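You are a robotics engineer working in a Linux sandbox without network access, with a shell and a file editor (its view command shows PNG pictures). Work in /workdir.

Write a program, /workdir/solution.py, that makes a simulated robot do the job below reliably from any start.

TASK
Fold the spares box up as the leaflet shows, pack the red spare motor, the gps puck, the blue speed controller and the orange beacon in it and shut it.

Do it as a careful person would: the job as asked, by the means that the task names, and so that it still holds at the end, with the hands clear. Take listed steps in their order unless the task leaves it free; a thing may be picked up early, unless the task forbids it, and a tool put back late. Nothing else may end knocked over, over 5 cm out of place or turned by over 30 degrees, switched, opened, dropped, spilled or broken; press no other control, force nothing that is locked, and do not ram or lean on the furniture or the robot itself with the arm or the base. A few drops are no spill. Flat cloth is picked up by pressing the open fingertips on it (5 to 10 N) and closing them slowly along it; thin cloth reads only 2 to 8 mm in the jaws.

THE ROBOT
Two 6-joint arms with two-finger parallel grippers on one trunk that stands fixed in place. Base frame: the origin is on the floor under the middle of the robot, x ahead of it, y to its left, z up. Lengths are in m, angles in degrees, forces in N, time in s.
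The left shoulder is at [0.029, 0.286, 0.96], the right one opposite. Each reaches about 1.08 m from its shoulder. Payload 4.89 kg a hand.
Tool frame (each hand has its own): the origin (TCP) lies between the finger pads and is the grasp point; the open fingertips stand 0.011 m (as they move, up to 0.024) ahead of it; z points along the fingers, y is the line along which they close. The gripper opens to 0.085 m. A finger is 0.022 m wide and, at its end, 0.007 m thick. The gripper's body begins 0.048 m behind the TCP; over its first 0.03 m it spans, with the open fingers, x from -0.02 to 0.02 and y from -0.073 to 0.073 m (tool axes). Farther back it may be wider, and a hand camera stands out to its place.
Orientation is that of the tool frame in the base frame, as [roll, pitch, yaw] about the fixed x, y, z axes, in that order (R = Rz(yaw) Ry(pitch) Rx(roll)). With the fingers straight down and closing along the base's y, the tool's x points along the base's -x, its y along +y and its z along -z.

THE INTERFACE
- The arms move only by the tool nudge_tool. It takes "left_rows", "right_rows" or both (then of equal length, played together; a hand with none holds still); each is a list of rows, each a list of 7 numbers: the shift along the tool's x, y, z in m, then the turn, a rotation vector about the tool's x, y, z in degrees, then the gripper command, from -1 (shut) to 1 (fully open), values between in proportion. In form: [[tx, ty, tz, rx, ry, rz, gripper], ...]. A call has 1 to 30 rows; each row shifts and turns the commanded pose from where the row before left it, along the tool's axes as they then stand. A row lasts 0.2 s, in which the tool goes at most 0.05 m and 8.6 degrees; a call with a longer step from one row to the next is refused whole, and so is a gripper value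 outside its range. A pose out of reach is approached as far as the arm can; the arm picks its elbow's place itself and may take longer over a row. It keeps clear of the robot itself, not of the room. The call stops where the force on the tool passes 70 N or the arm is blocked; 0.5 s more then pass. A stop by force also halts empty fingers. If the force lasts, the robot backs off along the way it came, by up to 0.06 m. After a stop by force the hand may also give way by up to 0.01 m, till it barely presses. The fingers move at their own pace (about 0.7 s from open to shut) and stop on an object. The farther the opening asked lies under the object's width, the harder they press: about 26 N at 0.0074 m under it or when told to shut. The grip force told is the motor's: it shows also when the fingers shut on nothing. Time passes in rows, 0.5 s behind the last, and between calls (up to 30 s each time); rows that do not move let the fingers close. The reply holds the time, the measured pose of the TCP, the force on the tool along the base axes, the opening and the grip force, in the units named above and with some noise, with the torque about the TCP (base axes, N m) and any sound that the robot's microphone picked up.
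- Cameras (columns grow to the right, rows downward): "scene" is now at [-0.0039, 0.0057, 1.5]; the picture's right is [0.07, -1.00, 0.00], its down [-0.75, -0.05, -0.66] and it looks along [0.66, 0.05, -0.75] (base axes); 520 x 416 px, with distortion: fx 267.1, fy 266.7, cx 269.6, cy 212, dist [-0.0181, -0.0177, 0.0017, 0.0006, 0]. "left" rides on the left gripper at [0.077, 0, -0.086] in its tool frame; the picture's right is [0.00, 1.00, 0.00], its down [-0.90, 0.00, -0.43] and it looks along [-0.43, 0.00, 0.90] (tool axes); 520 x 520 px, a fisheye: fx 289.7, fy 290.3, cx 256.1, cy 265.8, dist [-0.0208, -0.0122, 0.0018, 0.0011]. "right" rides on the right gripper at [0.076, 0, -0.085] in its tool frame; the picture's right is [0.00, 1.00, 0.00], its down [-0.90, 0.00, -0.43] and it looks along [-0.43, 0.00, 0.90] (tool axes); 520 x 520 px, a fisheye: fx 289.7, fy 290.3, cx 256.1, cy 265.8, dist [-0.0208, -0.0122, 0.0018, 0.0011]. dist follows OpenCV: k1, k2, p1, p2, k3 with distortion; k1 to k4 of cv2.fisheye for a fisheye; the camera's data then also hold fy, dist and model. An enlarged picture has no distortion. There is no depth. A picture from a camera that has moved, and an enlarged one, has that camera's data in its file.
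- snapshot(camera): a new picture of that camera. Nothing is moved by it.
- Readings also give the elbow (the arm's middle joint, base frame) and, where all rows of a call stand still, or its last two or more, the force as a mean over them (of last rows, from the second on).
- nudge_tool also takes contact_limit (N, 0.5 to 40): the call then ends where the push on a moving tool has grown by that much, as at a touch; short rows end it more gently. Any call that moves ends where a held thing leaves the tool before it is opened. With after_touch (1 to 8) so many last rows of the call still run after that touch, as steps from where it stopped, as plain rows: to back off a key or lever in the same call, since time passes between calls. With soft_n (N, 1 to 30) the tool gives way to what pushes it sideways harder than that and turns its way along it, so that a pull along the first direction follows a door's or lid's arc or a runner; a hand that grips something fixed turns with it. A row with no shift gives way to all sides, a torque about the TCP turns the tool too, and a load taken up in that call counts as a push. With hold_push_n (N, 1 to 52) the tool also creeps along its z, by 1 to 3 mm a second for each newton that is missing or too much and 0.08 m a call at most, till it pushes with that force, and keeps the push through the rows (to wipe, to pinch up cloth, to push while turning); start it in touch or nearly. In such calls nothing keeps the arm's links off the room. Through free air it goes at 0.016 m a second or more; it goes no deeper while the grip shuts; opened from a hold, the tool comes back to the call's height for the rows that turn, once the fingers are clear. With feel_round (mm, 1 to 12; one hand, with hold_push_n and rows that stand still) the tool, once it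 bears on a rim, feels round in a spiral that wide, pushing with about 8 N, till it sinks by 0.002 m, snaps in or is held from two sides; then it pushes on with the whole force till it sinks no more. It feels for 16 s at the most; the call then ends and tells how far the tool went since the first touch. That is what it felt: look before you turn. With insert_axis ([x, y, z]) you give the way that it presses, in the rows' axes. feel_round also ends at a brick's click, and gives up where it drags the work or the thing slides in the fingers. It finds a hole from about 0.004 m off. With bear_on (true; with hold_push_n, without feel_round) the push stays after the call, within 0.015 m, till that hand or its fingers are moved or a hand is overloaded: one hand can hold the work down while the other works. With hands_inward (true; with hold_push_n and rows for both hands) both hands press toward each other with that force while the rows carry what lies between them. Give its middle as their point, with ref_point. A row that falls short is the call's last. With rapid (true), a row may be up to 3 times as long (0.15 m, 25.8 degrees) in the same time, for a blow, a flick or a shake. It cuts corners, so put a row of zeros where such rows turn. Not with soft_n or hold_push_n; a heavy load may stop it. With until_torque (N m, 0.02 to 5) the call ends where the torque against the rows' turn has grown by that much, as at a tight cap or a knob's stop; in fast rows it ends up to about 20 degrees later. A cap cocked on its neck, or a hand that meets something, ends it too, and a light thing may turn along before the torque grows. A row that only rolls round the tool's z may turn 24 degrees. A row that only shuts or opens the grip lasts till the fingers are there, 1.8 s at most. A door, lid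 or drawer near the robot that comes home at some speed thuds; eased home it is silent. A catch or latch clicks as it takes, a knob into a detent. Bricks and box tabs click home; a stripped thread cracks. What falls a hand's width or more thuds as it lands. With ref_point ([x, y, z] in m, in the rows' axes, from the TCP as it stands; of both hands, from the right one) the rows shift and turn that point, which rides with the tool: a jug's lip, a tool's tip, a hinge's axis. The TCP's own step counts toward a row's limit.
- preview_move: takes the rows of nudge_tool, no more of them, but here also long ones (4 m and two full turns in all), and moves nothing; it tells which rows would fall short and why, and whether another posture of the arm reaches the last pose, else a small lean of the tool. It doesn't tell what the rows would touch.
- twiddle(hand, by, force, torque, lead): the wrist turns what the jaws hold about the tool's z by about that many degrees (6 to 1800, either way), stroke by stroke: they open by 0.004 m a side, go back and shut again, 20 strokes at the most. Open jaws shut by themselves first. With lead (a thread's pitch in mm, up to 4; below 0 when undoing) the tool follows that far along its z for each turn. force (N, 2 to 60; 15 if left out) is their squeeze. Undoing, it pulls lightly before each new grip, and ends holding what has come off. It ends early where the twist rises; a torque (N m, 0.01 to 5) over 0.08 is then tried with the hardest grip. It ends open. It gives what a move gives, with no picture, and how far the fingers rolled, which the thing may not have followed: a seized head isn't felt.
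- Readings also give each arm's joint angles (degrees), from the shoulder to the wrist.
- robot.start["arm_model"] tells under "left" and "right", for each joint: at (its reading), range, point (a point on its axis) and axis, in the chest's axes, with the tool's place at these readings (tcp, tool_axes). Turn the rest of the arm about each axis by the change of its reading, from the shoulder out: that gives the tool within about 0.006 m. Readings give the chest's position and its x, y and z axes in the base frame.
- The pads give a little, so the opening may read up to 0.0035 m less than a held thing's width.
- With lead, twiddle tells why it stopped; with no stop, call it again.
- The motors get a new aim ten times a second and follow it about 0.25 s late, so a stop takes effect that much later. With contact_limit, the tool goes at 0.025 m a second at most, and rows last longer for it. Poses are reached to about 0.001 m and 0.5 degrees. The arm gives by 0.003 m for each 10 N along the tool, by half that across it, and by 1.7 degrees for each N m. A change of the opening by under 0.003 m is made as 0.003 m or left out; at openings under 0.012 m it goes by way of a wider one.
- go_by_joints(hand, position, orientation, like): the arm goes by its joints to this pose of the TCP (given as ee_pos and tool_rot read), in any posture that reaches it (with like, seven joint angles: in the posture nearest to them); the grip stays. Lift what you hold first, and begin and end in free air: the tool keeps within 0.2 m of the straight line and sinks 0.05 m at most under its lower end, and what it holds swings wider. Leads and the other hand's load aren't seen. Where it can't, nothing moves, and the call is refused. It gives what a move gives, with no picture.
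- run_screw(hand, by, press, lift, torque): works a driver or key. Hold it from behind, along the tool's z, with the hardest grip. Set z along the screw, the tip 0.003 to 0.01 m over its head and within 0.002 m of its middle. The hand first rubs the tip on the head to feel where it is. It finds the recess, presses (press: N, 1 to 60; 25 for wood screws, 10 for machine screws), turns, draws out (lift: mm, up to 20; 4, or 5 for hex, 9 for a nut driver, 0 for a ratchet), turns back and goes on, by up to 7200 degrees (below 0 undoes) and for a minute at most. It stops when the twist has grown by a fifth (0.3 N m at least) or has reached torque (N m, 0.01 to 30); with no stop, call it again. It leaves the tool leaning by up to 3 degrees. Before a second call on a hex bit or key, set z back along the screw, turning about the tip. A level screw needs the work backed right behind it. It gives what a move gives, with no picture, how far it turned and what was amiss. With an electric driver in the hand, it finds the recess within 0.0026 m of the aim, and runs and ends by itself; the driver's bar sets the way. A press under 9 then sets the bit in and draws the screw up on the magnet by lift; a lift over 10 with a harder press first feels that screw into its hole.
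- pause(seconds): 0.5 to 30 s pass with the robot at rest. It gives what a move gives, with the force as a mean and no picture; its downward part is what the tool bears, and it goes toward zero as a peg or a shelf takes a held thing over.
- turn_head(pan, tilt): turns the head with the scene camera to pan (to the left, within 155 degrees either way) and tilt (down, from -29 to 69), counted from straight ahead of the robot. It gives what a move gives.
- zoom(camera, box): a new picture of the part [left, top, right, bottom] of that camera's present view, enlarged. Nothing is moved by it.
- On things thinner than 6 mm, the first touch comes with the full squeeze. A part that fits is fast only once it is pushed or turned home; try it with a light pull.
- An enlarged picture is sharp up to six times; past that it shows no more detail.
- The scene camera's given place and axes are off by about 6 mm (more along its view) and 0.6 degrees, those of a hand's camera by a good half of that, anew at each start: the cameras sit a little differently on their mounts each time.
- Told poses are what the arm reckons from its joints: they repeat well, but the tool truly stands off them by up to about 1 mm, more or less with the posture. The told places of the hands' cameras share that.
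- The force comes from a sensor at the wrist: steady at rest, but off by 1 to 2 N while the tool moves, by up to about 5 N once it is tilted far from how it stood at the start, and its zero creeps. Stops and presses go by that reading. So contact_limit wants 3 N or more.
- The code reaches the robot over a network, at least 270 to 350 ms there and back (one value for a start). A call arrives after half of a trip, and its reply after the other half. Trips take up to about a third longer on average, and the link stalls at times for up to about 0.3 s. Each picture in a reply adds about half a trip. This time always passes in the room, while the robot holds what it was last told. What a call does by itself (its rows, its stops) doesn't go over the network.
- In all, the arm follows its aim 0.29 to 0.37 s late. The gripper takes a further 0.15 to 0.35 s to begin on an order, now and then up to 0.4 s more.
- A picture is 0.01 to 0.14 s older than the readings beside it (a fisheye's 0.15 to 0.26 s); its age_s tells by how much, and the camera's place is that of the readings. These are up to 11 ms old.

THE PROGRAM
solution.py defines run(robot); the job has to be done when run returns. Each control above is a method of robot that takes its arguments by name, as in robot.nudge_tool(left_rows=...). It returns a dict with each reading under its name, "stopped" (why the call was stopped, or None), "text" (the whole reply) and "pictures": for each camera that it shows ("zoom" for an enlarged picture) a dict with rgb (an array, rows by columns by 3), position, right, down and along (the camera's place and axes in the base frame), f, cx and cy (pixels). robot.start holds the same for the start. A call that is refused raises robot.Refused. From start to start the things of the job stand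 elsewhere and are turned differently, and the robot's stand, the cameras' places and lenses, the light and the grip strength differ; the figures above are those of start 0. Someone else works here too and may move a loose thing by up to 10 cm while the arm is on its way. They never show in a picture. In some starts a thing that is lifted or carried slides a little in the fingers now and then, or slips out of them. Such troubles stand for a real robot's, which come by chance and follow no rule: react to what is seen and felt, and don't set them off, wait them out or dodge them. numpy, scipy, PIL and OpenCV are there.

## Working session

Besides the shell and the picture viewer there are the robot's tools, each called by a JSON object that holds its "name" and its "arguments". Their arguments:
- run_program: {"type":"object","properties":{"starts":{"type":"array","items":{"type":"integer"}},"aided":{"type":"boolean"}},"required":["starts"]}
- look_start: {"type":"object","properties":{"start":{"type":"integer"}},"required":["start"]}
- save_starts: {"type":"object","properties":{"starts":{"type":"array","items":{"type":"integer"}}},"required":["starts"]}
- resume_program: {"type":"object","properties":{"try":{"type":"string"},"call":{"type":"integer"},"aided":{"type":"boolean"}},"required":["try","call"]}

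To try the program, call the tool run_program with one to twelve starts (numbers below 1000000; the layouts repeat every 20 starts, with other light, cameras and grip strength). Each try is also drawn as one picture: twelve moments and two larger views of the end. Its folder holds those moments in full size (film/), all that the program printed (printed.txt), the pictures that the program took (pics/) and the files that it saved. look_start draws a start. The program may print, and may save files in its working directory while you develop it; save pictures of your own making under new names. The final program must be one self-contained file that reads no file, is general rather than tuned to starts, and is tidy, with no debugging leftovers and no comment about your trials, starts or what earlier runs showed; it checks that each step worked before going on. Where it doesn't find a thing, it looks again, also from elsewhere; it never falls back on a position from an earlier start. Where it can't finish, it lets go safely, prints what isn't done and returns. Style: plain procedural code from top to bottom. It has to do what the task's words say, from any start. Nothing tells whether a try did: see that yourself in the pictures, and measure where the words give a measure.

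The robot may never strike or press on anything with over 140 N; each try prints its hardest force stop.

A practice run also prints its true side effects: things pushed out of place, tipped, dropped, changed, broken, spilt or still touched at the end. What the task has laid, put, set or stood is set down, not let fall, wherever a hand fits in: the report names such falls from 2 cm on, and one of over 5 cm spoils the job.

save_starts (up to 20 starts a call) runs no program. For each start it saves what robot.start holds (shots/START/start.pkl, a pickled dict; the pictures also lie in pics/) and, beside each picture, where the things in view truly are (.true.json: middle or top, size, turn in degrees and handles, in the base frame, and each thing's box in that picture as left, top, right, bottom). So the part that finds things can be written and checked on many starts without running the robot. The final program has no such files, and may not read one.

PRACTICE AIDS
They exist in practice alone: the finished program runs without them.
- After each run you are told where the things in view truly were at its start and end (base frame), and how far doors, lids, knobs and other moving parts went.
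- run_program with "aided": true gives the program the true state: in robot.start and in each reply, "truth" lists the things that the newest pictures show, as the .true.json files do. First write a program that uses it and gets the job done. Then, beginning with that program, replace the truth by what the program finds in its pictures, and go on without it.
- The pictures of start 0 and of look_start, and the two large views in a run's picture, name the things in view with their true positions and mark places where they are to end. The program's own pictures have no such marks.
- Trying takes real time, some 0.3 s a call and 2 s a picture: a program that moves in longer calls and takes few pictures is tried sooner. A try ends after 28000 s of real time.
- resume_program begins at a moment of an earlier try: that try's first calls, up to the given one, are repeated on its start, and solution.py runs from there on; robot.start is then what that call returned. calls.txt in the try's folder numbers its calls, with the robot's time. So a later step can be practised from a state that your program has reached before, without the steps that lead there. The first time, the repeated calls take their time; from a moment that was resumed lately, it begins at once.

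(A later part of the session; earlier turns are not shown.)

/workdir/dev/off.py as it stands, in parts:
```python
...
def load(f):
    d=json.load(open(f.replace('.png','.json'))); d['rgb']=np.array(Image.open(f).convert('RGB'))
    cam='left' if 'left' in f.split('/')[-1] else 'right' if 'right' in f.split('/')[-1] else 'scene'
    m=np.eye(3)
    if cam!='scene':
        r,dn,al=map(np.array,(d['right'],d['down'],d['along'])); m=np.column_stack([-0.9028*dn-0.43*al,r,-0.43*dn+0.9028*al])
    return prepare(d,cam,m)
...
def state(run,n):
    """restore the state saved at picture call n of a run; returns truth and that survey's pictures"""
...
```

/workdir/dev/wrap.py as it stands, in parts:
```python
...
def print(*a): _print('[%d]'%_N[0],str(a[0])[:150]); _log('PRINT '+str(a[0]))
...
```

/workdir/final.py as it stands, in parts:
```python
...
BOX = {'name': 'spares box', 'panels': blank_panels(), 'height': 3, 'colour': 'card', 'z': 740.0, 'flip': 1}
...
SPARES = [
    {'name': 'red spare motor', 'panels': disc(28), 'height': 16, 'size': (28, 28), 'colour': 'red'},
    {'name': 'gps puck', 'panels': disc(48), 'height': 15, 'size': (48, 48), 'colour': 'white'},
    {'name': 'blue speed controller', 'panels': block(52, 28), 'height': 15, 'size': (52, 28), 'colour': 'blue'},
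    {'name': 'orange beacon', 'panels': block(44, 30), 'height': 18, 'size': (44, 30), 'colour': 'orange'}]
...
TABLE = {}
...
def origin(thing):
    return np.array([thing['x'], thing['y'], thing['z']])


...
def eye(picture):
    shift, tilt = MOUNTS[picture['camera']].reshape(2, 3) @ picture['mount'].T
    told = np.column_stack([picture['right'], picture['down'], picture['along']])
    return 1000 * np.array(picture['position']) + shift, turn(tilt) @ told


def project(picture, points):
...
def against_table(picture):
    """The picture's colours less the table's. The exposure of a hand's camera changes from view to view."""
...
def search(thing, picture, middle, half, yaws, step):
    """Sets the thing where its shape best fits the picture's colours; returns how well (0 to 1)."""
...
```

```bash
cd /workdir; grep -h "draw_clear:830\|touch_down" runs/050_start*/log.txt | grep -A1 "draw_clear:830" | grep -v '^--' | sed 's/move:1508<//' | cut -c1-110; sed -n '/^def fold_side/q;p' /dev/null; cat > dev/t22.py <<'E'
"""score of the beacon search, present and absent, for the orange tone variants"""
__name__='x'
exec(open('/workdir/dev/t6.py').read())
import multiprocessing as mp
def variant(P,k):
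    red,yellow,light=np.moveaxis(against_table(P),-1,0); w=red+yellow
    if k==0: v=np.minimum((w-0.45)/0.35,(yellow-0.2)/0.2)
    if k==1: v=np.minimum((w+0.5*np.clip(light+0.6,-0.3,0.45)-0.45)/0.25,(yellow-0.08)/0.12)
    if k==2: v=np.maximum(np.minimum((w-0.45)/0.35,(yellow-0.2)/0.2),np.minimum(np.minimum((red-0.17)/0.08,(light+0.45)/0.15),(yellow-0.08)/0.08))
    P['orange']=np.clip(v,0,1).astype(np.float32),(P['hue'][...,2]>2.3).astype(np.float32)
def job(run):
    out=[]
    for l in open('/workdir/runs/'+run+'/log.txt'):
        m=re.match(r'\[(\d+) \d+\] SPARE orange (left|right|scene)1 (\w+).*true \[(\S+), (\S+), (\S+)\]',l)
        if not m: continue
        n=int(m.group(1)); S=state(run,n)
        if not S['ok']: continue
        P=load(S['files'][n]); c=1000*np.array([float(m.group(k)) for k in (4,5,6)])
        if m.group(2)=='scene': reg=TABLE['middle']+(30,0),TABLE['half']+(40,15); kind='head'
        elif np.linalg.norm(eye(P)[0]-c)<230: reg=c[:2],(25,25); kind='close'
        else: reg=origin(BOX),(90,75); kind='box' if np.all(np.abs(c[:2]-origin(BOX)[:2])<(90,75)) else 'absent'
        r=[]
        for k in range(3):
            variant(P,k); g=dict(SPARES[3],x=reg[0][0],y=reg[0][1],yaw=0.,z=c[2]-9)
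            s=search(g,P,*reg,range(0,180,20),2); e=np.hypot(g['x']-c[0],g['y']-c[1]); f=0
            if kind=='head':
                v,ok=P['orange']; v=v.copy(); cv2.circle(v,tuple(np.int32(project(P,c))),25,0,-1); P['orange']=v,ok
                f=search(g,P,*reg,range(0,180,20),2)
            r.append((s,e,f))
        out.append((kind,run,n,r))
    return out
runs=[os.path.basename(d) for d in sorted(glob.glob('/workdir/runs/044*')+glob.glob('/workdir/runs/050*'))]
R=sum(mp.Pool(8).map(job,runs),[])
for kind in ('head','close','box','absent'):
    A=np.array([r[3] for r in R if r[0]==kind]); print(kind,len(A))
    for k in range(3): print('  v%d'%k,'score lo',np.sort(A[:,k,0])[:4],'med %.2f'%np.median(A[:,k,0]),'hi',np.sort(A[:,k,0])[-3:],'err hi',np.sort(A[:,k,1])[-3:],'false hi',np.sort(A[:,k,2])[-3:])
E
OMP_NUM_THREADS=1 python3 dev/t22.py
```

```text
[357 749] draw_clear:830 |r -132.5,237.8,32.1 e 0.2,0.5,0.1 F -0.4,-0.2,0.1 w0
[358 752] touch_down:578 |r -132.7,237.8,17.7 e 0.0,0.5,0.0 F -0.3,-0.4,0.6 w0 True
[373 792] draw_clear:830 |r -65.1,12.3,32.9 e 0.1,0.2,0.9 F 1.7,-0.7,1.3 w0
[374 794] touch_down:578 |r -65.1,12.4,32.8 e 0.1,0.3,0.8 F 1.5,-0.1,0.7 w0 True
[309 676] draw_clear:830 |l -45.7,40.4,32.4 e -0.2,0.1,0.4 F -0.3,0.1,0.4 w0
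[310 679] touch_down:578 |l -45.5,40.3,20.5 e 0.1,0.0,0.0 F 0.2,-0.5,0.8 w0 True
[293 620] draw_clear:830 |l -52.0,44.3,31.5 e -0.3,-0.4,-0.5 F 0.0,-0.3,0.3 w0
[294 622] touch_down:578 |l -52.4,44.8,26.5 e -0.6,0.1,0.0 F -0.3,-0.3,1.3 w0 True
[350 737] draw_clear:830 |l 40.5,-17.2,31.9 e 0.2,0.4,-0.1 F -0.5,-0.4,0.7 w0
[351 739] touch_down:578 |l 40.3,-17.2,19.6 e 0.0,0.4,0.0 F -0.4,-0.4,1.1 w0 True
[387 803] draw_clear:830 |r -134.5,197.7,32.0 e -0.6,0.3,-0.0 F -0.2,-0.2,0.3 w0
[388 806] touch_down:578 |r -134.7,197.8,17.3 e -0.8,0.4,0.0 F -0.2,0.0,0.9 w0 True
[436 904] draw_clear:830 |l 34.0,-22.9,32.1 e -0.2,0.2,0.1 F 0.7,0.1,0.2 w0
[437 907] touch_down:578 |l 33.8,-22.8,20.0 e -0.4,0.3,0.0 F 0.5,0.3,0.5 w0 True
[463 961] draw_clear:830 |r -135.9,61.7,31.9 e -0.9,0.0,-0.1 F 0.2,-0.1,0.6 w0
[464 964] touch_down:578 |r -136.0,61.8,18.0 e -1.0,0.1,0.0 F -0.3,0.2,1.0 w0 True
[380 793] draw_clear:830 |r -135.6,152.4,32.5 e -0.5,-0.1,0.5 F -0.4,0.0,0.4 w0
[381 796] touch_down:578 |r -135.8,152.7,16.6 e -0.7,0.1,0.0 F -0.4,-0.1,0.4 w0 True
[424 892] draw_clear:830 |l -37.6,-16.8,33.8 e -0.7,0.5,1.8 F 1.1,-1.3,6.2 w0
[425 894] touch_down:578 |l -37.6,-16.7,33.8 e -0.7,0.6,1.8 F 1.0,-0.3,2.4 w0 True
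[325 715] draw_clear:830 |r -135.1,176.4,33.0 e -0.0,-0.1,1.0 F -0.9,0.4,1.5 w0
[326 718] touch_down:578 |r -135.3,175.4,16.4 e -0.2,-1.1,0.0 F -1.9,-0.3,1.5 w0 True
[344 752] draw_clear:830 |r -152.5,174.0,32.6 e 0.1,0.3,0.6 F -1.1,0.1,0.5 w0
[345 755] touch_down:578 |r -152.7,173.8,16.5 e -0.1,0.1,0.0 F -1.1,0.5,1.8 w0 True
[393 854] draw_clear:830 |l -61.6,-117.7,32.3 e -0.0,0.8,0.3 F -0.2,-0.4,0.3 w0
[394 857] touch_down:578 |l -61.7,-117.7,16.7 e -0.1,0.8,0.0 F 0.0,-0.6,1.3 w0 True
[434 946] draw_clear:830 |l -71.3,-79.9,51.0 e -0.8,1.4,19.0 F 8.2,0.4,42.9 w0
[435 947] touch_down:578 |l -72.5,-80.8,51.8 e -2.1,0.6,19.8 F -0.5,1.7,5.4 w0 True
[445 971] draw_clear:830 |l -74.4,-76.9,69.6 e 0.0,0.0,0.0 F 1.5,-0.5,5.7 w0 TROUBLE stopped in row 2 (left ha
[455 992] draw_clear:830 |l 28.1,-118.8,32.6 e -0.5,0.1,0.6 F -0.1,-0.8,0.4 w0
[456 994] touch_down:578 |l 28.4,-118.6,17.5 e -0.2,0.3,0.0 F 0.0,-0.7,0.9 w0 TrueTraceback (most recent call last):
  File "/workdir/dev/t22.py", line 33, in <module>
    R=sum(mp.Pool(8).map(job,runs),[])
          ~~~~~~~~~~~~~~^^^^^^^^^^
    return self._map_async(func, iterable, mapstar, chunksize).get()
           ~~~~~~~~~~~~~~~~~~~~~~~~~~~~~~~~~~~~~~~~~~~~~~~~~~~~~~~^^
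    raise self._value
    put(task)
    ~~~^^^^^^
    self._send_bytes(_ForkingPickler.dumps(obj))
                     ~~~~~~~~~~~~~~~~~~~~~^^^^^
    cls(buf, protocol).dump(obj)
    ~~~~~~~~~~~~~~~~~~~~~~~^^^^^
_pickle.PicklingError: Can't pickle <function job at 0x7fd7267094e0>: import of module 'x' failed
```

```bash
cd /workdir && wc -l src/*.py && cat src/a_head.py src/b_vision.py
```

```text
  124 src/a_head.py
  250 src/b_vision.py
  221 src/c_motion.py
  137 src/d_look.py
  275 src/e_spares.py
  254 src/f_fold.py
  147 src/g_main.py
 1408 total
"""Fold the spares box as its leaflet shows, pack the four spares in it and shut it.

Lengths are in mm and angles in degrees, except where they go to or come from the robot.
The box frame has its origin on the table under the middle of the box's floor, Y toward the
lid, X toward the robot and Z up. It is a mirror image when the lid lies to the left.
"""
import cv2
import numpy as np
from scipy.spatial.transform import Rotation

HANDS = ('left', 'right')
SHUT, OPEN = 0.0, 85.0
SHOULDERS = {'left': (60, 420), 'right': (60, -420)}    # where each arm's upright first axis stands
LOW_REACH, HIGH_REACH = 885, 845                        # from there, at the table and well above it
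PARKING = {'left': (450, 400), 'right': (450, -400)}


class Trouble(Exception):
    """A step did not work out."""


def unit(degrees):
    return np.array([np.cos(np.radians(degrees)), np.sin(np.radians(degrees))])


def turn(vector):
    """Rotation matrix of a rotation vector in degrees."""
    return cv2.Rodrigues(np.radians(np.array(vector, float)))[0]


def wrap(degrees, period=360):
    return (degrees + period / 2) % period - period / 2


# ---------------------------------------------------------------- the shapes of the things

def mirrored(half):
    return half + [(-x, y) for x, y in reversed(half)]


def panel(parent, crease, away, outline):
    """A flat part that turns about a crease; its rim is sampled for matching with pictures."""
    corners = np.array(outline, float)
    rim, along = [], []
    for a, b in zip(corners, np.roll(corners, -1, 0)):
        length = np.linalg.norm(b - a)
        n = max(1, round(length / 5))
        rim += [a + (b - a) * (k + 0.5) / n for k in range(n)]
        along += [(b - a) / length] * n
    return {'parent': parent, 'crease': np.array([*crease, 1.5]), 'axis': np.array([away[1], -away[0], 0]),
            'corners': corners, 'rim': np.array(rim), 'along': np.array(along)}


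def blank_panels():
    """The cut of the box. Names ending in + lie toward the robot, those in - away from it."""
    tab = [(32, -178.2), (35, -181.2), (65, -181.2), (68, -178.2)]
    parts = {
        'floor': panel(None, (0, 76.6), (0, -1), mirrored([(91.5, -76.6), (91.5, 76.6)])),
        'front': panel('floor', (0, -76.6), (0, -1), mirrored([(91.5, -125.6), (91.5, -76.6)])),
        'top': panel('front', (0, -125.6), (0, -1), mirrored([(88, -132.5), (88, -125.6)])),
        'inner': panel('top', (0, -132.5), (0, -1), mirrored(tab + [(85, -178.2), (88, -132.5)])),
        'back': panel(None, (0, 76.6), (0, 1), mirrored([(89, 76.6), (89, 125.6)])),
        'lid': panel('back', (0, 125.6), (0, 1), mirrored([(87, 125.6), (87, 268.7)])),
        'flap': panel('lid', (0, 268.7), (0, 1), mirrored([(81, 268.7), (70, 308)]))}
    wing = [(87, 132), (101, 137.8), (113, 151), (122, 166), (127, 178), (127, 245), (87, 261)]
    for sx, a in ((1, '+'), (-1, '-')):
        side = [(91.5, -73.2), (139.5, -73.2), (139.5, 73.2), (91.5, 73.2)]
        parts['side' + a] = panel('floor', (91.5 * sx, 0), (sx, 0), [(sx * x, y) for x, y in side])
        parts['wing' + a] = panel('lid', (87 * sx, 0), (sx, 0), [(sx * x, y) for x, y in wing])
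        for sy, b, end in ((-1, 'front ear', 132), (1, 'back ear', 129.2)):
            ear = [(94.7, 73.2), (137.6, 73.2), (137.6, end - 19.3), (127.6, end), (94.7, end)]
            parts[b + a] = panel('side' + a, (0, 73.2 * sy), (0, sy), [(sx * x, sy * y) for x, y in ear])
    return parts


def block(length, width):
    return {'body': panel(None, (0, 0), (1, 0), mirrored([(length / 2, -width / 2), (length / 2, width / 2)]))}


def disc(diameter):
    return {'body': panel(None, (0, 0), (1, 0), [diameter / 2 * unit(a) for a in range(0, 360, 15)])}


# A thing holds its shape and all that is known of its place: x, y, z, yaw and its panels' angles.
BOX = {'name': 'spares box', 'panels': blank_panels(), 'height': 3, 'colour': 'card', 'z': 740.0, 'flip': 1}
BOX.update({name: 0.0 for name in BOX['panels']})
SPARES = [
    {'name': 'red spare motor', 'panels': disc(28), 'height': 16, 'size': (28, 28), 'colour': 'red'},
    {'name': 'gps puck', 'panels': disc(48), 'height': 15, 'size': (48, 48), 'colour': 'white'},
    {'name': 'blue speed controller', 'panels': block(52, 28), 'height': 15, 'size': (52, 28), 'colour': 'blue'},
    {'name': 'orange beacon', 'panels': block(44, 30), 'height': 18, 'size': (44, 30), 'colour': 'orange'}]
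TALLEST_SPARE = 22
TABLE = {}


def axes(thing):
    return turn([0, 0, thing['yaw']]) * [thing.get('flip', 1), 1, 1]


def origin(thing):
    return np.array([thing['x'], thing['y'], thing['z']])


def frames(thing):
    """For each panel the rotation and shift that take its flat outline to the base frame."""
    placed = {None: (axes(thing), origin(thing))}
    for name, part in thing['panels'].items():
        R, p = placed[part['parent']]
        fold = turn(thing.get(name, 0) * part['axis'])
        placed[name] = (R @ fold, p + R @ (part['crease'] - fold @ part['crease']))
    return placed


def surface(thing, key, slide=0):
    """Each panel's corners or rim points in the base frame, on its lower and on its upper face."""
    placed, out = frames(thing), []
    for name, part in thing['panels'].items():
        R, p = placed[name]
        flat = part[key] + slide * part['along'] if slide else part[key]
        lower = flat @ R[:, :2].T + p
        out.append(np.stack([lower, lower + thing['height'] * R[:, 2]], 1))
    return out


# ---------------------------------------------------------------- pictures

# How each camera sits off its told place: a shift and a rotation vector.
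MOUNTS = {name: np.zeros(6) for name in ('scene', 'left', 'right')}


def prepare(picture, camera, mount=np.eye(3)):
    """Adds to a picture its log colour ratios and the axes in which its camera is mounted."""
    log = np.log(cv2.GaussianBlur(np.asarray(picture['rgb'], np.float32), (0, 0), 0.6) + 6)
    return dict(picture, camera=camera, mount=mount,
                hue=np.dstack([log[..., 0] - log[..., 1], log[..., 1] - log[..., 2], log[..., 1]]))


def eye(picture):
    shift, tilt = MOUNTS[picture['camera']].reshape(2, 3) @ picture['mount'].T
    told = np.column_stack([picture['right'], picture['down'], picture['along']])
    return 1000 * np.array(picture['position']) + shift, turn(tilt) @ told


def project(picture, points):
    position, R = eye(picture)
    x, y, z = np.moveaxis((points - position) @ R, -1, 0)
    k = picture.get('dist')
    if picture.get('model') == 'fisheye':
        r = np.hypot(x, y) + 1e-9
        t = np.minimum(np.arctan2(r, z), 1.3)
        s = t * (1 + k[0] * t ** 2 + k[1] * t ** 4 + k[2] * t ** 6 + k[3] * t ** 8) / r
        u, v = x * s, y * s
    else:
        u, v = x / np.maximum(z, 1), y / np.maximum(z, 1)
        if k is not None:
            r2 = np.minimum(u * u + v * v, 2)
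            s = 1 + k[0] * r2 + k[1] * r2 ** 2 + k[4] * r2 ** 3
            u, v = (u * s + 2 * k[2] * u * v + k[3] * (r2 + 2 * u * u),
                    v * s + k[2] * (r2 + 2 * v * v) + 2 * k[3] * u * v)
    return np.stack([picture['f'] * u + picture['cx'], picture.get('fy', picture['f']) * v + picture['cy']], -1)


def sample(image, uv):
    uv = np.asarray(uv, np.float32)
    return cv2.remap(image, uv[..., 0], uv[..., 1], cv2.INTER_LINEAR, borderValue=0)


def plan_grid(middle, half, step, z):
    """A level grid of points; its rows run along the base's x and its columns along y."""
    a, b = (np.arange(-round(h / step), round(h / step) + 1) * step for h in half)
    x, y = np.meshgrid(middle[0] + a, middle[1] + b, indexing='ij')
    return np.dstack([x, y, np.full(x.shape, z)])


def table_colour(picture):
    """The table's colour. Until the box's place is known, that is the least brown of the common colours there."""
    uv = project(picture, plan_grid(TABLE['middle'], TABLE['half'], 4, BOX['z']))
    seen = sample(picture['hue'], uv).reshape(-1, 3)
    if picture['camera'] != 'scene':
        seen = seen[sample(cv2.dilate(silhouette(BOX, picture), np.ones((9, 9))), uv).ravel() == 0]
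    seen = seen[seen[:, 2] >= np.percentile(seen[:, 2], 99) - 0.8]
    levels = np.arange(-0.3, 0.9, 0.01)
    near = np.abs((seen[:, 0] + seen[:, 1])[:, None] - levels) < 0.04
    counts = near.sum(0)
    if picture['camera'] == 'scene':
        counts *= levels < levels[np.argmax(counts > 0.25 * counts.max())] + 0.15
    return np.median(seen[near[:, np.argmax(counts)]], 0).astype(np.float32)


def against_table(picture):
    """The picture's colours less the table's. The exposure of a hand's camera changes from view to view."""
    if 'table' not in picture:
        known = picture['camera'] == 'scene' and 'colour' in TABLE
        picture['table'] = TABLE['colour'] if known else table_colour(picture)
        TABLE.setdefault('colour', picture['table'])
    return picture['hue'] - picture['table']


def tone(picture, colour):
    """From 0 to 1, how much each pixel is of that colour; and which pixels are fit to tell."""
    if colour not in picture:
        red, yellow, light = np.moveaxis(against_table(picture), -1, 0)
        warmth = red + yellow
        floor = -1.1 if colour in ('card', 'white') else -9
        valid = cv2.morphologyEx(light, cv2.MORPH_CLOSE, np.ones((5, 5))) > floor
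        if colour == 'card':
            value = warmth / 0.3
            valid &= (warmth < 0.9) & (warmth > -0.25)
        elif colour == 'white':
            value = np.minimum(-warmth / 0.1, (warmth + 0.3) / 0.05)
        elif colour == 'red':
            value = np.minimum((red - 0.15) / 0.3, (red - yellow - 0.1) / 0.3)
        elif colour == 'orange':
            value = np.minimum((warmth - 0.45) / 0.35, (yellow - 0.2) / 0.2)
        else:
            value = (-warmth - 0.22) / 0.25
        valid &= picture['hue'][..., 2] > 2.3
        picture[colour] = np.clip(value, 0, 1).astype(np.float32), valid.astype(np.float32)
    return picture[colour]


def cut_edges(picture):
    """From 0 to 1, how sharply the brightness changes on the card, as it does along a standing edge."""
    light = picture['hue'][..., 2]
    slope = np.hypot(cv2.Sobel(light, cv2.CV_32F, 1, 0), cv2.Sobel(light, cv2.CV_32F, 0, 1))
    card = cv2.erode(np.uint8((light > 3) & (cv2.blur(tone(picture, 'card')[0], (5, 5)) > 0.5)), np.ones((5, 5)))
    return cv2.GaussianBlur(np.clip(slope / 0.8, 0, 1) * card, (0, 0), 1.5)


def silhouette(thing, picture, scale=1):
    mask = np.zeros(np.array(picture['hue'].shape[:2]) * scale, np.uint8)
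    for points in surface(thing, 'corners'):
        ring = np.concatenate([points + (np.roll(points, 1, 0) - points) * t for t in (0, 0.25, 0.5, 0.75)])
        uv = (project(picture, ring.reshape(-1, 3)) + 0.5) * scale - 0.5
        hull = cv2.convexHull(np.round(np.clip(uv, -4000, 4000) * 16).astype(np.int32))
        cv2.fillConvexPoly(mask, hull, 1, shift=4)
    return mask


def outline_matches(thing, picture, reach):
    """Rim points on the thing's outline, their outward normals and the edges seen within reach of them."""
    points = np.concatenate(surface(thing, 'rim'))
    uv = project(picture, points)
    step = project(picture, np.concatenate(surface(thing, 'rim', 1))[:, 0]) - uv[:, 0]
    normal = step[:, ::-1] * [1, -1] / (np.linalg.norm(step, axis=1, keepdims=True) + 1e-9)
    index = np.tile(np.arange(len(uv)), 2)
    normal = np.concatenate([normal, -normal])
    face = np.argmax(np.einsum('nfk,nk->nf', uv[index], normal), 1)
    at = uv[index, face]
    covered = sample(silhouette(thing, picture, 3),
                     (at[:, None] + normal[:, None] * np.array([-1.2, 1.2, 3, 5])[:, None] + 0.5) * 3 - 0.5)
    keep = (covered[:, 0] > 0) & (covered[:, 1:].max(1) == 0)
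    index, face, at, normal = index[keep], face[keep], at[keep], normal[keep]
    if not len(index):
        return index, face, normal, at, 0
    pixels = reach * picture['f'] / np.linalg.norm(origin(thing) - eye(picture)[0])
    offsets = np.arange(-np.ceil(pixels) - 3, np.ceil(pixels) + 3.1, 0.5)
    line = at[:, None] + normal[:, None] * offsets[:, None]
    value, valid = tone(picture, thing['colour'])
    across = (normal[:, ::-1] * [1, -1])[:, None]
    profile = sum(sample(value, line + s * across) for s in (-1.5, 0, 1.5)) / 3
    fit_to_tell = cv2.erode(sample(valid, line), np.ones((1, 13))) > 0.99
    kernel = np.array([[0.3, 0.6, 0.9, 1, 0.9, 0.5, 0, -0.5, -0.9, -1, -0.9, -0.6, -0.3]]) / 4.2
    fall = (cv2.filter2D(profile, -1, kernel) * fit_to_tell)[:, 5:-5]
    peak = np.argmax(fall[:, 1:-1], 1) + 1
    before, best, after = (fall[np.arange(len(peak)), peak + k] for k in (-1, 0, 1))
    found = (best > 0.4) & (best >= np.maximum(before, after)) & (np.minimum(before, after) > 0)
    offset = offsets[peak + 5] + 0.25 * (before - after) / np.minimum(before + after - 2 * best, -1e-6)
    visible = fit_to_tell[:, len(offsets) // 2].sum()
    return index[found], face[found], normal[found], (at + normal * offset[:, None])[found], visible


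def fit(thing, pictures, free, cameras=False, reaches=(12, 6, 3, 2)):
    """Shifts the free values (name: expected spread) till the outline meets the pictures.

    Returns how many outline points agree, and which share of the visible ones they are.
    """
    slots = [(thing, name, spread) for name, spread in free.items()]
    for p in pictures:
        p['blur'] = 0.0
        slots.append((p, 'blur', 0.3 if thing is BOX else 1.0))
    if cameras:
        for name in sorted({p['camera'] for p in pictures}):
            size = 1.0 if name == 'scene' else 0.5
            slots += [(MOUNTS[name], k, size * s) for k, s in enumerate((6, 6, 6, 0.5, 0.5, 0.5))]
    spread = np.array([s for _, _, s in slots], float)
    prior = np.array([holder[key] for holder, key, _ in slots], float)

    def misses(values):
        for (holder, key, _), v in zip(slots, values):
            holder[key] = v
        points = np.concatenate(surface(thing, 'rim'))
        return np.concatenate([((project(p, points[index, face]) - seen) * normal).sum(1) + p['blur']
                               for p, (index, face, normal, seen, _) in zip(pictures, matches)])

    values = prior.copy()
    for reach in reaches:
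        matches = [outline_matches(thing, p, reach) for p in pictures]
        miss = misses(values)
        if len(miss) < 8:
            return 0, 0.0
        slope = np.column_stack([(misses(values + d) - miss) * 100 for d in np.diag(spread / 100)])
        off, change = (values - prior) / spread, np.zeros(len(slots))
        for width in np.geomspace(reach, reach / 3, 4):
            weight = 0.5 / (1 + ((miss + slope @ change) / width) ** 2)
            change = np.linalg.solve(slope.T @ (slope * weight[:, None]) + np.eye(len(slots)),
                                     -slope.T @ (weight * miss) - off)
        values = values + change * spread
        miss = misses(values)
    agree = int((np.abs(miss) < 1.5).sum())
    return agree, agree / max(1, sum(m[4] for m in matches))


def search(thing, picture, middle, half, yaws, step):
    """Sets the thing where its shape best fits the picture's colours; returns how well (0 to 1)."""
    z = thing['z'] + thing['height'] * 0.7
    radius = max(np.abs(p[..., :2] - origin(thing)[:2]).max() for p in surface(thing, 'corners')) * 1.25 + 20
    radius = step * round(radius / step)
    grid = plan_grid(middle, np.array(half) + radius, step, z)
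    value, valid = tone(picture, thing['colour'])
    seen = sample(value * valid, project(picture, grid))
    position = eye(picture)[0]
    best = (-1, None, None)
    for yaw in yaws:
        shape = np.zeros([round(2 * radius / step) + 1] * 2, np.uint8)
        for points in surface(dict(thing, yaw=yaw), 'corners'):
            points = points.reshape(-1, 3) - position
            flat = points[:, :2] * (z - position[2]) / points[:, 2:] + position[:2] - origin(thing)[:2]
            cv2.fillConvexPoly(shape, cv2.convexHull(np.round((flat[:, ::-1] + radius) / step * 16).astype(np.int32)),
                               1, shift=4)
        band = np.ones([2 * round((20 if thing is BOX else 8) / step) + 1] * 2)
        ring = cv2.dilate(shape, band) - shape
        inside = shape - cv2.erode(shape, band) * 0.8 if thing is BOX else shape
        score = cv2.matchTemplate(seen, np.float32(inside / inside.sum() - ring / ring.sum()), cv2.TM_CCORR)
        i, j = np.unravel_index(np.argmax(score), score.shape)
        if score[i, j] > best[0]:
            best = (score[i, j], grid[i + shape.shape[0] // 2, j + shape.shape[0] // 2], yaw)
    thing['x'], thing['y'], thing['yaw'] = best[1][0], best[1][1], float(best[2])
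    return best[0]


def find_table(picture):
    """Finds the near edge and the side edges of the table that the box lies on."""
    grid = plan_grid(TABLE['middle'], (400, 560), 4, BOX['z'])
    uv = project(picture, grid)
    red, yellow, light = np.moveaxis(against_table(picture), -1, 0)
    bare = sample(np.uint8((np.abs(red + yellow) < 0.11) & (light > -0.6)), uv)
    card = sample(silhouette(BOX, picture), uv)
    joined = cv2.morphologyEx(bare, cv2.MORPH_OPEN, np.ones((3, 3))) | cv2.dilate(card, np.ones((5, 5)))
    labels = cv2.connectedComponents(joined)[1]
    top = (labels == np.bincount(labels[card > 0]).argmax()) & (bare > 0)
    first = int(np.percentile(top[:, top.sum(0) > 10].argmax(0), 25))
    band = top[first + 5:first + 75]
    near = grid[first, 0, 0]
    right = grid[0, int(np.percentile(band.argmax(1), 40)), 1]
    left = grid[0, -1 - int(np.percentile(band[:, ::-1].argmax(1), 40)), 1]
    TABLE.update(near=near, right=right, left=left, middle=np.array([near + 220, (left + right) / 2]),
                 half=np.array([220, (left - right) / 2]))


def find_spare(spare, pictures, middle, half):
    """Looks for a spare in that region of the table, in the picture that shows it best; True if it is there."""
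    is_round = spare['size'][0] == spare['size'][1]
    guesses = [dict(spare, x=middle[0], y=middle[1], yaw=0.0) for _ in pictures]
    scores = [search(guess, picture, middle, half, [0] if is_round else range(0, 180, 10), 2)
              for guess, picture in zip(guesses, pictures)]
    best = int(np.argmax(scores))
    if scores[best] < (0.4 if spare['colour'] == 'white' else 0.25):
        return False
    fit(guesses[best], [pictures[best]], {'x': 5, 'y': 5, **({} if is_round else {'yaw': 6})}, reaches=(6, 4, 3))
    spare.update(guesses[best])
    return True
```

```bash
cd /workdir && cat src/c_motion.py src/d_look.py
```

```text
# ---------------------------------------------------------------- moving the hands

# A pose is (place of the TCP, rotation of the tool, opening). AIM holds each hand's commanded pose.
LINK = {'robot': None, 'reply': None, 'heard': ''}
AIM = {}


def call(control, **arguments):
    robot = LINK['robot']
    try:
        reply = getattr(robot, control)(**arguments)
    except robot.Refused as refusal:
        raise Trouble(f'{control} was refused: {refusal}')
    if 'left_ee_pos' in reply:
        LINK['reply'] = reply
    LINK['heard'] += ''.join(line for line in reply['text'].splitlines() if line.startswith('heard'))
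    return reply


def measured(hand):
    reply = LINK['reply']
    return (1000 * np.array(reply[hand + '_ee_pos'], float),
            Rotation.from_euler('xyz', reply[hand + '_tool_rot'], degrees=True).as_matrix())


def opening(hand):
    return 1000 * LINK['reply'][hand + '_gripper_width']


def force(hand):
    """The force on a hand, in the box's axes."""
    reply = LINK['reply']
    return np.array(reply.get(hand + '_mean force', reply[hand + '_contact_force']), float) @ axes(BOX)


def finger_length(width):
    """How far the fingertips stand ahead of the TCP at that opening."""
    return np.sqrt(57.1 ** 2 - (width / 2 - 5.5) ** 2) - 33


def upright(camera):
    """Fingers straight down, with the camera toward that azimuth."""
    c, s = unit(camera)
    return np.array([[c, s, 0], [s, -c, 0], [0, 0, -1.0]])


def leaning(toward, tilt, camera):
    """Like upright, with the gripper's body leaning toward an azimuth."""
    return turn([*(tilt * unit(toward + 90)), 0]) @ upright(camera)


def on_table(x, y, height, camera, width):
    """The upright pose whose fingertips are that high over a place of the table."""
    return np.array([x, y, BOX['z'] + height + finger_length(width)]), upright(camera), width


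def at(point, R, spot=(0, 0, 0), width=SHUT):
    """The pose that puts a spot of the fingertips (tool axes, from their middle) on a box-frame point."""
    tcp = np.array(point, float) - R @ (np.array(spot, float) + [0, 0, finger_length(width)])
    return origin(BOX) + axes(BOX) @ tcp, axes(BOX) @ R * [1, BOX['flip'], 1], width


def shifted(hand, by, width=None):
    place, R, now = AIM[hand]
    return place + axes(BOX) @ np.array(by, float), R, now if width is None else width


def tip_height(hand):
    place, R = measured(hand)
    return place[2] + R[2, 2] * finger_length(AIM[hand][2]) - BOX['z']


def between(a, b, t):
    return a[0] + (b[0] - a[0]) * t, a[1] @ turn(t * twist(a, b)), b[2]


def twist(a, b):
    return Rotation.from_matrix(a[1].T @ b[1]).as_rotvec(degrees=True)


def distance(a, b):
    return np.linalg.norm(b[0] - a[0]) + 5 * np.linalg.norm(twist(a, b))


def rows(start, path):
    return [[*(a[1].T @ (b[0] - a[0]) / 1000).tolist(), *twist(a, b).tolist(), float(2 * b[2] / OPEN - 1)]
            for a, b in zip([start] + path, path)]


def nearest_on(path, place):
    poses = [between(a, b, np.clip((place - a[0]) @ (b[0] - a[0]) / max(np.sum((b[0] - a[0]) ** 2), 1e-9), 0, 1))
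             for a, b in zip(path, path[1:])]
    return min(poses, key=lambda pose: np.linalg.norm(pose[0] - place))


def move(ways, step=40.0, angle=8.0, still=0, **options):
    """Moves hands together, each to a pose or through a list of poses. True if a touch ended it."""
    ways = {hand: [way] if isinstance(way, tuple) else way for hand, way in ways.items()}
    paths, last = {hand: [] for hand in ways}, {hand: AIM[hand] for hand in ways}
    for k in range(max(map(len, ways.values()))):
        goals = {hand: way[min(k, len(way) - 1)] for hand, way in ways.items()}
        n = max(1, int(np.ceil(max(max(np.linalg.norm(goals[h][0] - last[h][0]) / step,
                                       np.linalg.norm(twist(last[h], goals[h])) / angle) for h in ways) - 1e-6)))
        for hand in ways:
            paths[hand] += [between(last[hand], goals[hand], i / n) for i in range(1, n + 1)]
        last = goals
    paths = {hand: path + path[-1:] * still for hand, path in paths.items()}
    for first in range(0, len(next(iter(paths.values()))), 30):
        parts = {hand: path[first:first + 30] for hand, path in paths.items()}
        reply = call('nudge_tool', **{hand + '_rows': rows(AIM[hand], parts[hand]) for hand in ways}, **options)
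        if reply['stopped'] and 'as was asked' in reply['stopped']:
            for hand in ways:
                AIM[hand] = nearest_on([AIM[hand]] + parts[hand], measured(hand)[0])
            return True
        stop = reply['stopped'] or ('a pose was out of reach' if 'out of reach' in reply['text'] else '')
        if not stop:
            AIM.update({hand: parts[hand][-1] for hand in ways})
            continue
        take_stock()
        # Open fingers that spring back from a press look to the robot as if they had lost something.
        if 'left the tool' in stop and any(f'({h} hand)' in stop and AIM[h][2] > SHUT for h in HANDS):
            done = first + np.argmin(sum(np.array([distance(p, AIM[h]) for p in parts[h]]) for h in ways))
            return move({hand: paths[hand][done:] for hand in ways}, step, angle, **options)
        raise Trouble(stop.split(';')[0])
    return False


def rest(hand, rows_long=3):
    move({hand: AIM[hand]}, still=rows_long - 1)


def lean_and_roll(hand, R):
    """Splits an orientation into its lean and its camera's azimuth, counted within the wrist's range."""
    axis = np.cross([0, 0, -1], R[:, 2])
    lean = axis * np.degrees(np.arctan2(np.linalg.norm(axis), -R[2, 2])) / max(np.linalg.norm(axis), 1e-9)
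    x = turn(-lean) @ R[:, 0]
    middle = 155 if hand == 'left' else -155
    return np.array([*lean, middle + wrap(np.degrees(np.arctan2(x[1], x[0])) - middle)])


def swing(hand, a, b):
    """The way from one pose to another that keeps the wrist off its limit."""
    start, end = lean_and_roll(hand, a[1]), lean_and_roll(hand, b[1])
    n = int(max(np.linalg.norm(b[0] - a[0]) / 48, np.linalg.norm(end - start) / 8.3)) + 1
    way = []
    for t in np.arange(1, n + 1) / n:
        v = start + (end - start) * t
        way.append((a[0] + (b[0] - a[0]) * t, turn(v[:3]) @ upright(v[3]), b[2]))
    return way


def raised(pose, height):
    return np.array([*pose[0][:2], max(pose[0][2], BOX['z'] + height)]), pose[1], pose[2]


def overhead(hand, pose, height):
    """The pose raised to that height, and drawn in if the arm would not reach it up there."""
    place, R, width = raised(pose, height)
    out = np.append(place[:2] - SHOULDERS[hand], 0)
    return place - out * max(0, 1 - HIGH_REACH / np.linalg.norm(out)), R, width


def travel(goals, height, still=0):
    """Takes hands up to that height of the TCP, across, and down to their goals."""
    ups = {hand: overhead(hand, AIM[hand], height) for hand in goals}
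    across = {hand: swing(hand, ups[hand], overhead(hand, goal, height)) for hand, goal in goals.items()}
    n = max(map(len, across.values()))
    move({hand: [ups[hand]] + way + way[-1:] * (n - len(way)) + [goals[hand]] for hand, way in across.items()},
         step=49, angle=8.5, still=still)


def take_stock():
    """Forgets what presses and stops have done to the commanded poses."""
    for hand in HANDS:
        AIM[hand] = (*measured(hand), AIM[hand][2])


def parking():
    return {hand: on_table(*PARKING[hand], 240, 180, SHUT) for hand in HANDS}


def stand_aside():
    travel(parking(), 260)
    take_stock()


def low_edge(R):
    """The lowest spot of leaning fingertips."""
    return -11 * np.sign(round(R[2, 0], 3)), 0, 0


def hold_down(hand, newtons):
    """Lowers a hand that hovers just over the card, and leaves it bearing on it."""
    if not move({hand: shifted(hand, (0, 0, -17))}, step=2, contact_limit=4):
        raise Trouble('the holding hand met nothing')
    fingers = AIM[hand][1][:, 2] @ axes(BOX)
    push = np.array([0, 0, -0.8 * newtons])
    move({hand: shifted(hand, 0.2 * push + 0.23 * (push @ fingers) * fingers)}, step=4)
    move({hand: AIM[hand]}, still=3, hold_push_n=newtons, bear_on=True, insert_axis=(-AIM[hand][1][2]).tolist())


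def touch_down(hand, depth):
    """Lowers a hand till it touches, by that much at most; returns the fingertips' height."""
    if not move({hand: shifted(hand, (0, 0, -depth))}, step=2, contact_limit=3):
        raise Trouble('the fingers met nothing below them')
    return tip_height(hand)


def push_until(hand, direction, newtons, zero):
    """Shifts a hand that way till it pushes so hard; returns how far it went."""
    total = 0
    for _ in range(6):
        missing = newtons + (force(hand) - zero) @ direction
        if abs(missing) < 2:
            return total
        shift = np.clip(missing / 3.3, -3, 3)
        move({hand: shifted(hand, shift * np.array(direction))}, still=3)
        total += shift
    raise Trouble('the card did not stand against the finger')


# ---------------------------------------------------------------- keeping track of the box

ROLE = {}       # which hand works at the box's 'front' and which at its 'rear'
PLACE = {'x': 10, 'y': 10, 'yaw': 3}


def head_picture(middle, half):
    """An enlarged picture of the head camera that spans about twice half round that point."""
    whole = LINK['scene']
    u, v = project(whole, np.array(middle, float))
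    w = half * whole['f'] / np.linalg.norm(middle - eye(whole)[0])
    high, wide = whole['hue'].shape[:2]
    box = [max(0, u - w), max(0, v - 0.8 * w), min(wide, u + w), min(high, v + 0.8 * w)]
    return prepare(call('zoom', camera='scene', box=[float(b) for b in box])['pictures']['zoom'], 'scene')


def hand_picture(hand):
    return prepare(call('snapshot', camera=hand)['pictures'][hand], hand, measured(hand)[1])


def box_picture():
    return head_picture(origin(BOX) + axes(BOX) @ [0, 65, 30], 320)


def table_picture():
    return head_picture(np.array([*TABLE['middle'], BOX['z']]), 490)


def locate(pictures):
    """Brings the box's place up to date, searching more widely if it is not where it was."""
    before = dict(BOX)
    if fit(BOX, pictures, PLACE)[1] > 0.55:
        return
    for picture in (pictures[0], None):
        BOX.update(before)
        picture = picture or table_picture()
        search(BOX, picture, origin(BOX), (150, 150), BOX['yaw'] + np.arange(-45, 46, 3), 4)
        if fit(BOX, [picture], PLACE)[1] > 0.4:
            return
    BOX.update(before)
    raise Trouble('the box is not to be seen')


def sweep(name, angles, pictures):
    """Sets a panel to the angle that suits the pictures best; if many do, to the one nearest its own."""
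    expected, scores = BOX[name], []
    # The print on the lid would pass for edges.
    edges = [cut_edges(picture) * (name not in ('back', 'lid')) for picture in pictures]
    for angle in angles:
        BOX[name], score = float(angle), -0.15 * abs(angle - expected)
        rim = surface(BOX, 'rim')[list(BOX['panels']).index(name)]
        for picture, edge in zip(pictures, edges):
            value, valid = tone(picture, 'card')
            score += np.sum(silhouette(BOX, picture) * valid * (2 * value - 1))
            score += 5 * np.sum(sample(edge, project(picture, rim)))
        scores.append(score)
    BOX[name] = float(angles[np.argmax(scores)])


def box_height():
    return max(points[..., 2].max() for points in surface(BOX, 'corners')) - BOX['z']


def stand_back(height):
    """Lifts both hands off the work, to where their cameras see the box from above."""
    travel({ROLE['front']: at((0, -40, height), upright(-90)), ROLE['rear']: at((0, 190, height), upright(90))},
           height + 24, still=2)
    take_stock()


def survey(names):
    """Looks from three sides; measures the box's place and the angles of the named panels."""
    stand_back(185 if BOX['back'] < 8 else 215 if BOX['lid'] < 8 else 260)
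    pictures = [box_picture()] + [hand_picture(hand) for hand in HANDS]
    locate(pictures)
    for name in names:
        sweep(name, np.arange(-20 if 'ear' in name else 0, 131, 4), pictures)
    return fit(BOX, pictures, {**PLACE, **{name: 4 for name in names}}, reaches=(5, 3, 2))[1]


def approach(goals, height):
    """Travels to poses at the box, and makes sure on the way that it has not been moved."""
    travel({hand: raised(goal, height) for hand, goal in goals.items()}, height)
    before = dict(BOX)
    locate([box_picture()])
    if np.linalg.norm(origin(BOX) - origin(before)) > 4 or abs(BOX['yaw'] - before['yaw']) > 2:
        raise Trouble('the box has been moved')
    BOX.update(before)
    move(goals, step=30)


def find_box():
    """Finds the flat box, turning the head if need be."""
    stand_aside()
    for pan in (0, 30, -30):
        call('turn_head', pan=pan, tilt=50)
        LINK['scene'] = prepare(call('snapshot', camera='scene')['pictures']['scene'], 'scene')
        TABLE.clear()
        TABLE.update(middle=560 * unit(pan), half=(170, 260))
        picture = table_picture()
        BOX.update(x=TABLE['middle'][0], y=TABLE['middle'][1], yaw=0.0)
        search(BOX, picture, TABLE['middle'], (250, 300), np.arange(0, 360, 5), 6)
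        if fit(BOX, [picture], {**PLACE, 'z': 20}, reaches=(20, 12, 8, 5, 4))[1] > 0.6:
            break
    else:
        raise Trouble('the flat box is not to be seen')
    BOX['flip'] = -1 if axes(BOX)[1, 1] > 0 else 1
    ROLE['front'], ROLE['rear'] = HANDS[::BOX['flip']]


def feel_table():
    """Measures the table's height by a touch on the flat box."""
    hand = ROLE['front']
    travel({hand: at((0, 0, 40), upright(0))}, 150)
    locate([box_picture()])
    move({hand: at((0, 0, 30), upright(0))})
    BOX['z'] += touch_down(hand, 60) - BOX['height']
    for spare in SPARES:
        spare['z'] = BOX['z']


def calibrate():
    """Learns how the three cameras sit, from views of the flat box with the hands turned two ways."""
    travel({ROLE['front']: at((-30, -65, 180), upright(0)), ROLE['rear']: at((-30, 195, 180), upright(0))},
           200, still=3)
    pictures = [hand_picture(hand) for hand in HANDS]
    stand_back(185)
    pictures += [hand_picture(hand) for hand in HANDS] + [box_picture()]
    search(BOX, pictures[0], origin(BOX), (40, 40), [BOX['yaw']], 3)
    fit(BOX, pictures, PLACE, cameras=True, reaches=(20, 14, 10, 8, 8, 8))
    # The arms' own errors differ with their posture, so the last word goes to the views used from here on.
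    if fit(BOX, pictures[2:], {}, cameras=True, reaches=(6, 4, 3, 2))[1] < 0.7:
        for mount in MOUNTS.values():
            mount[:] = 0
        raise Trouble('the views of the box do not agree')
```

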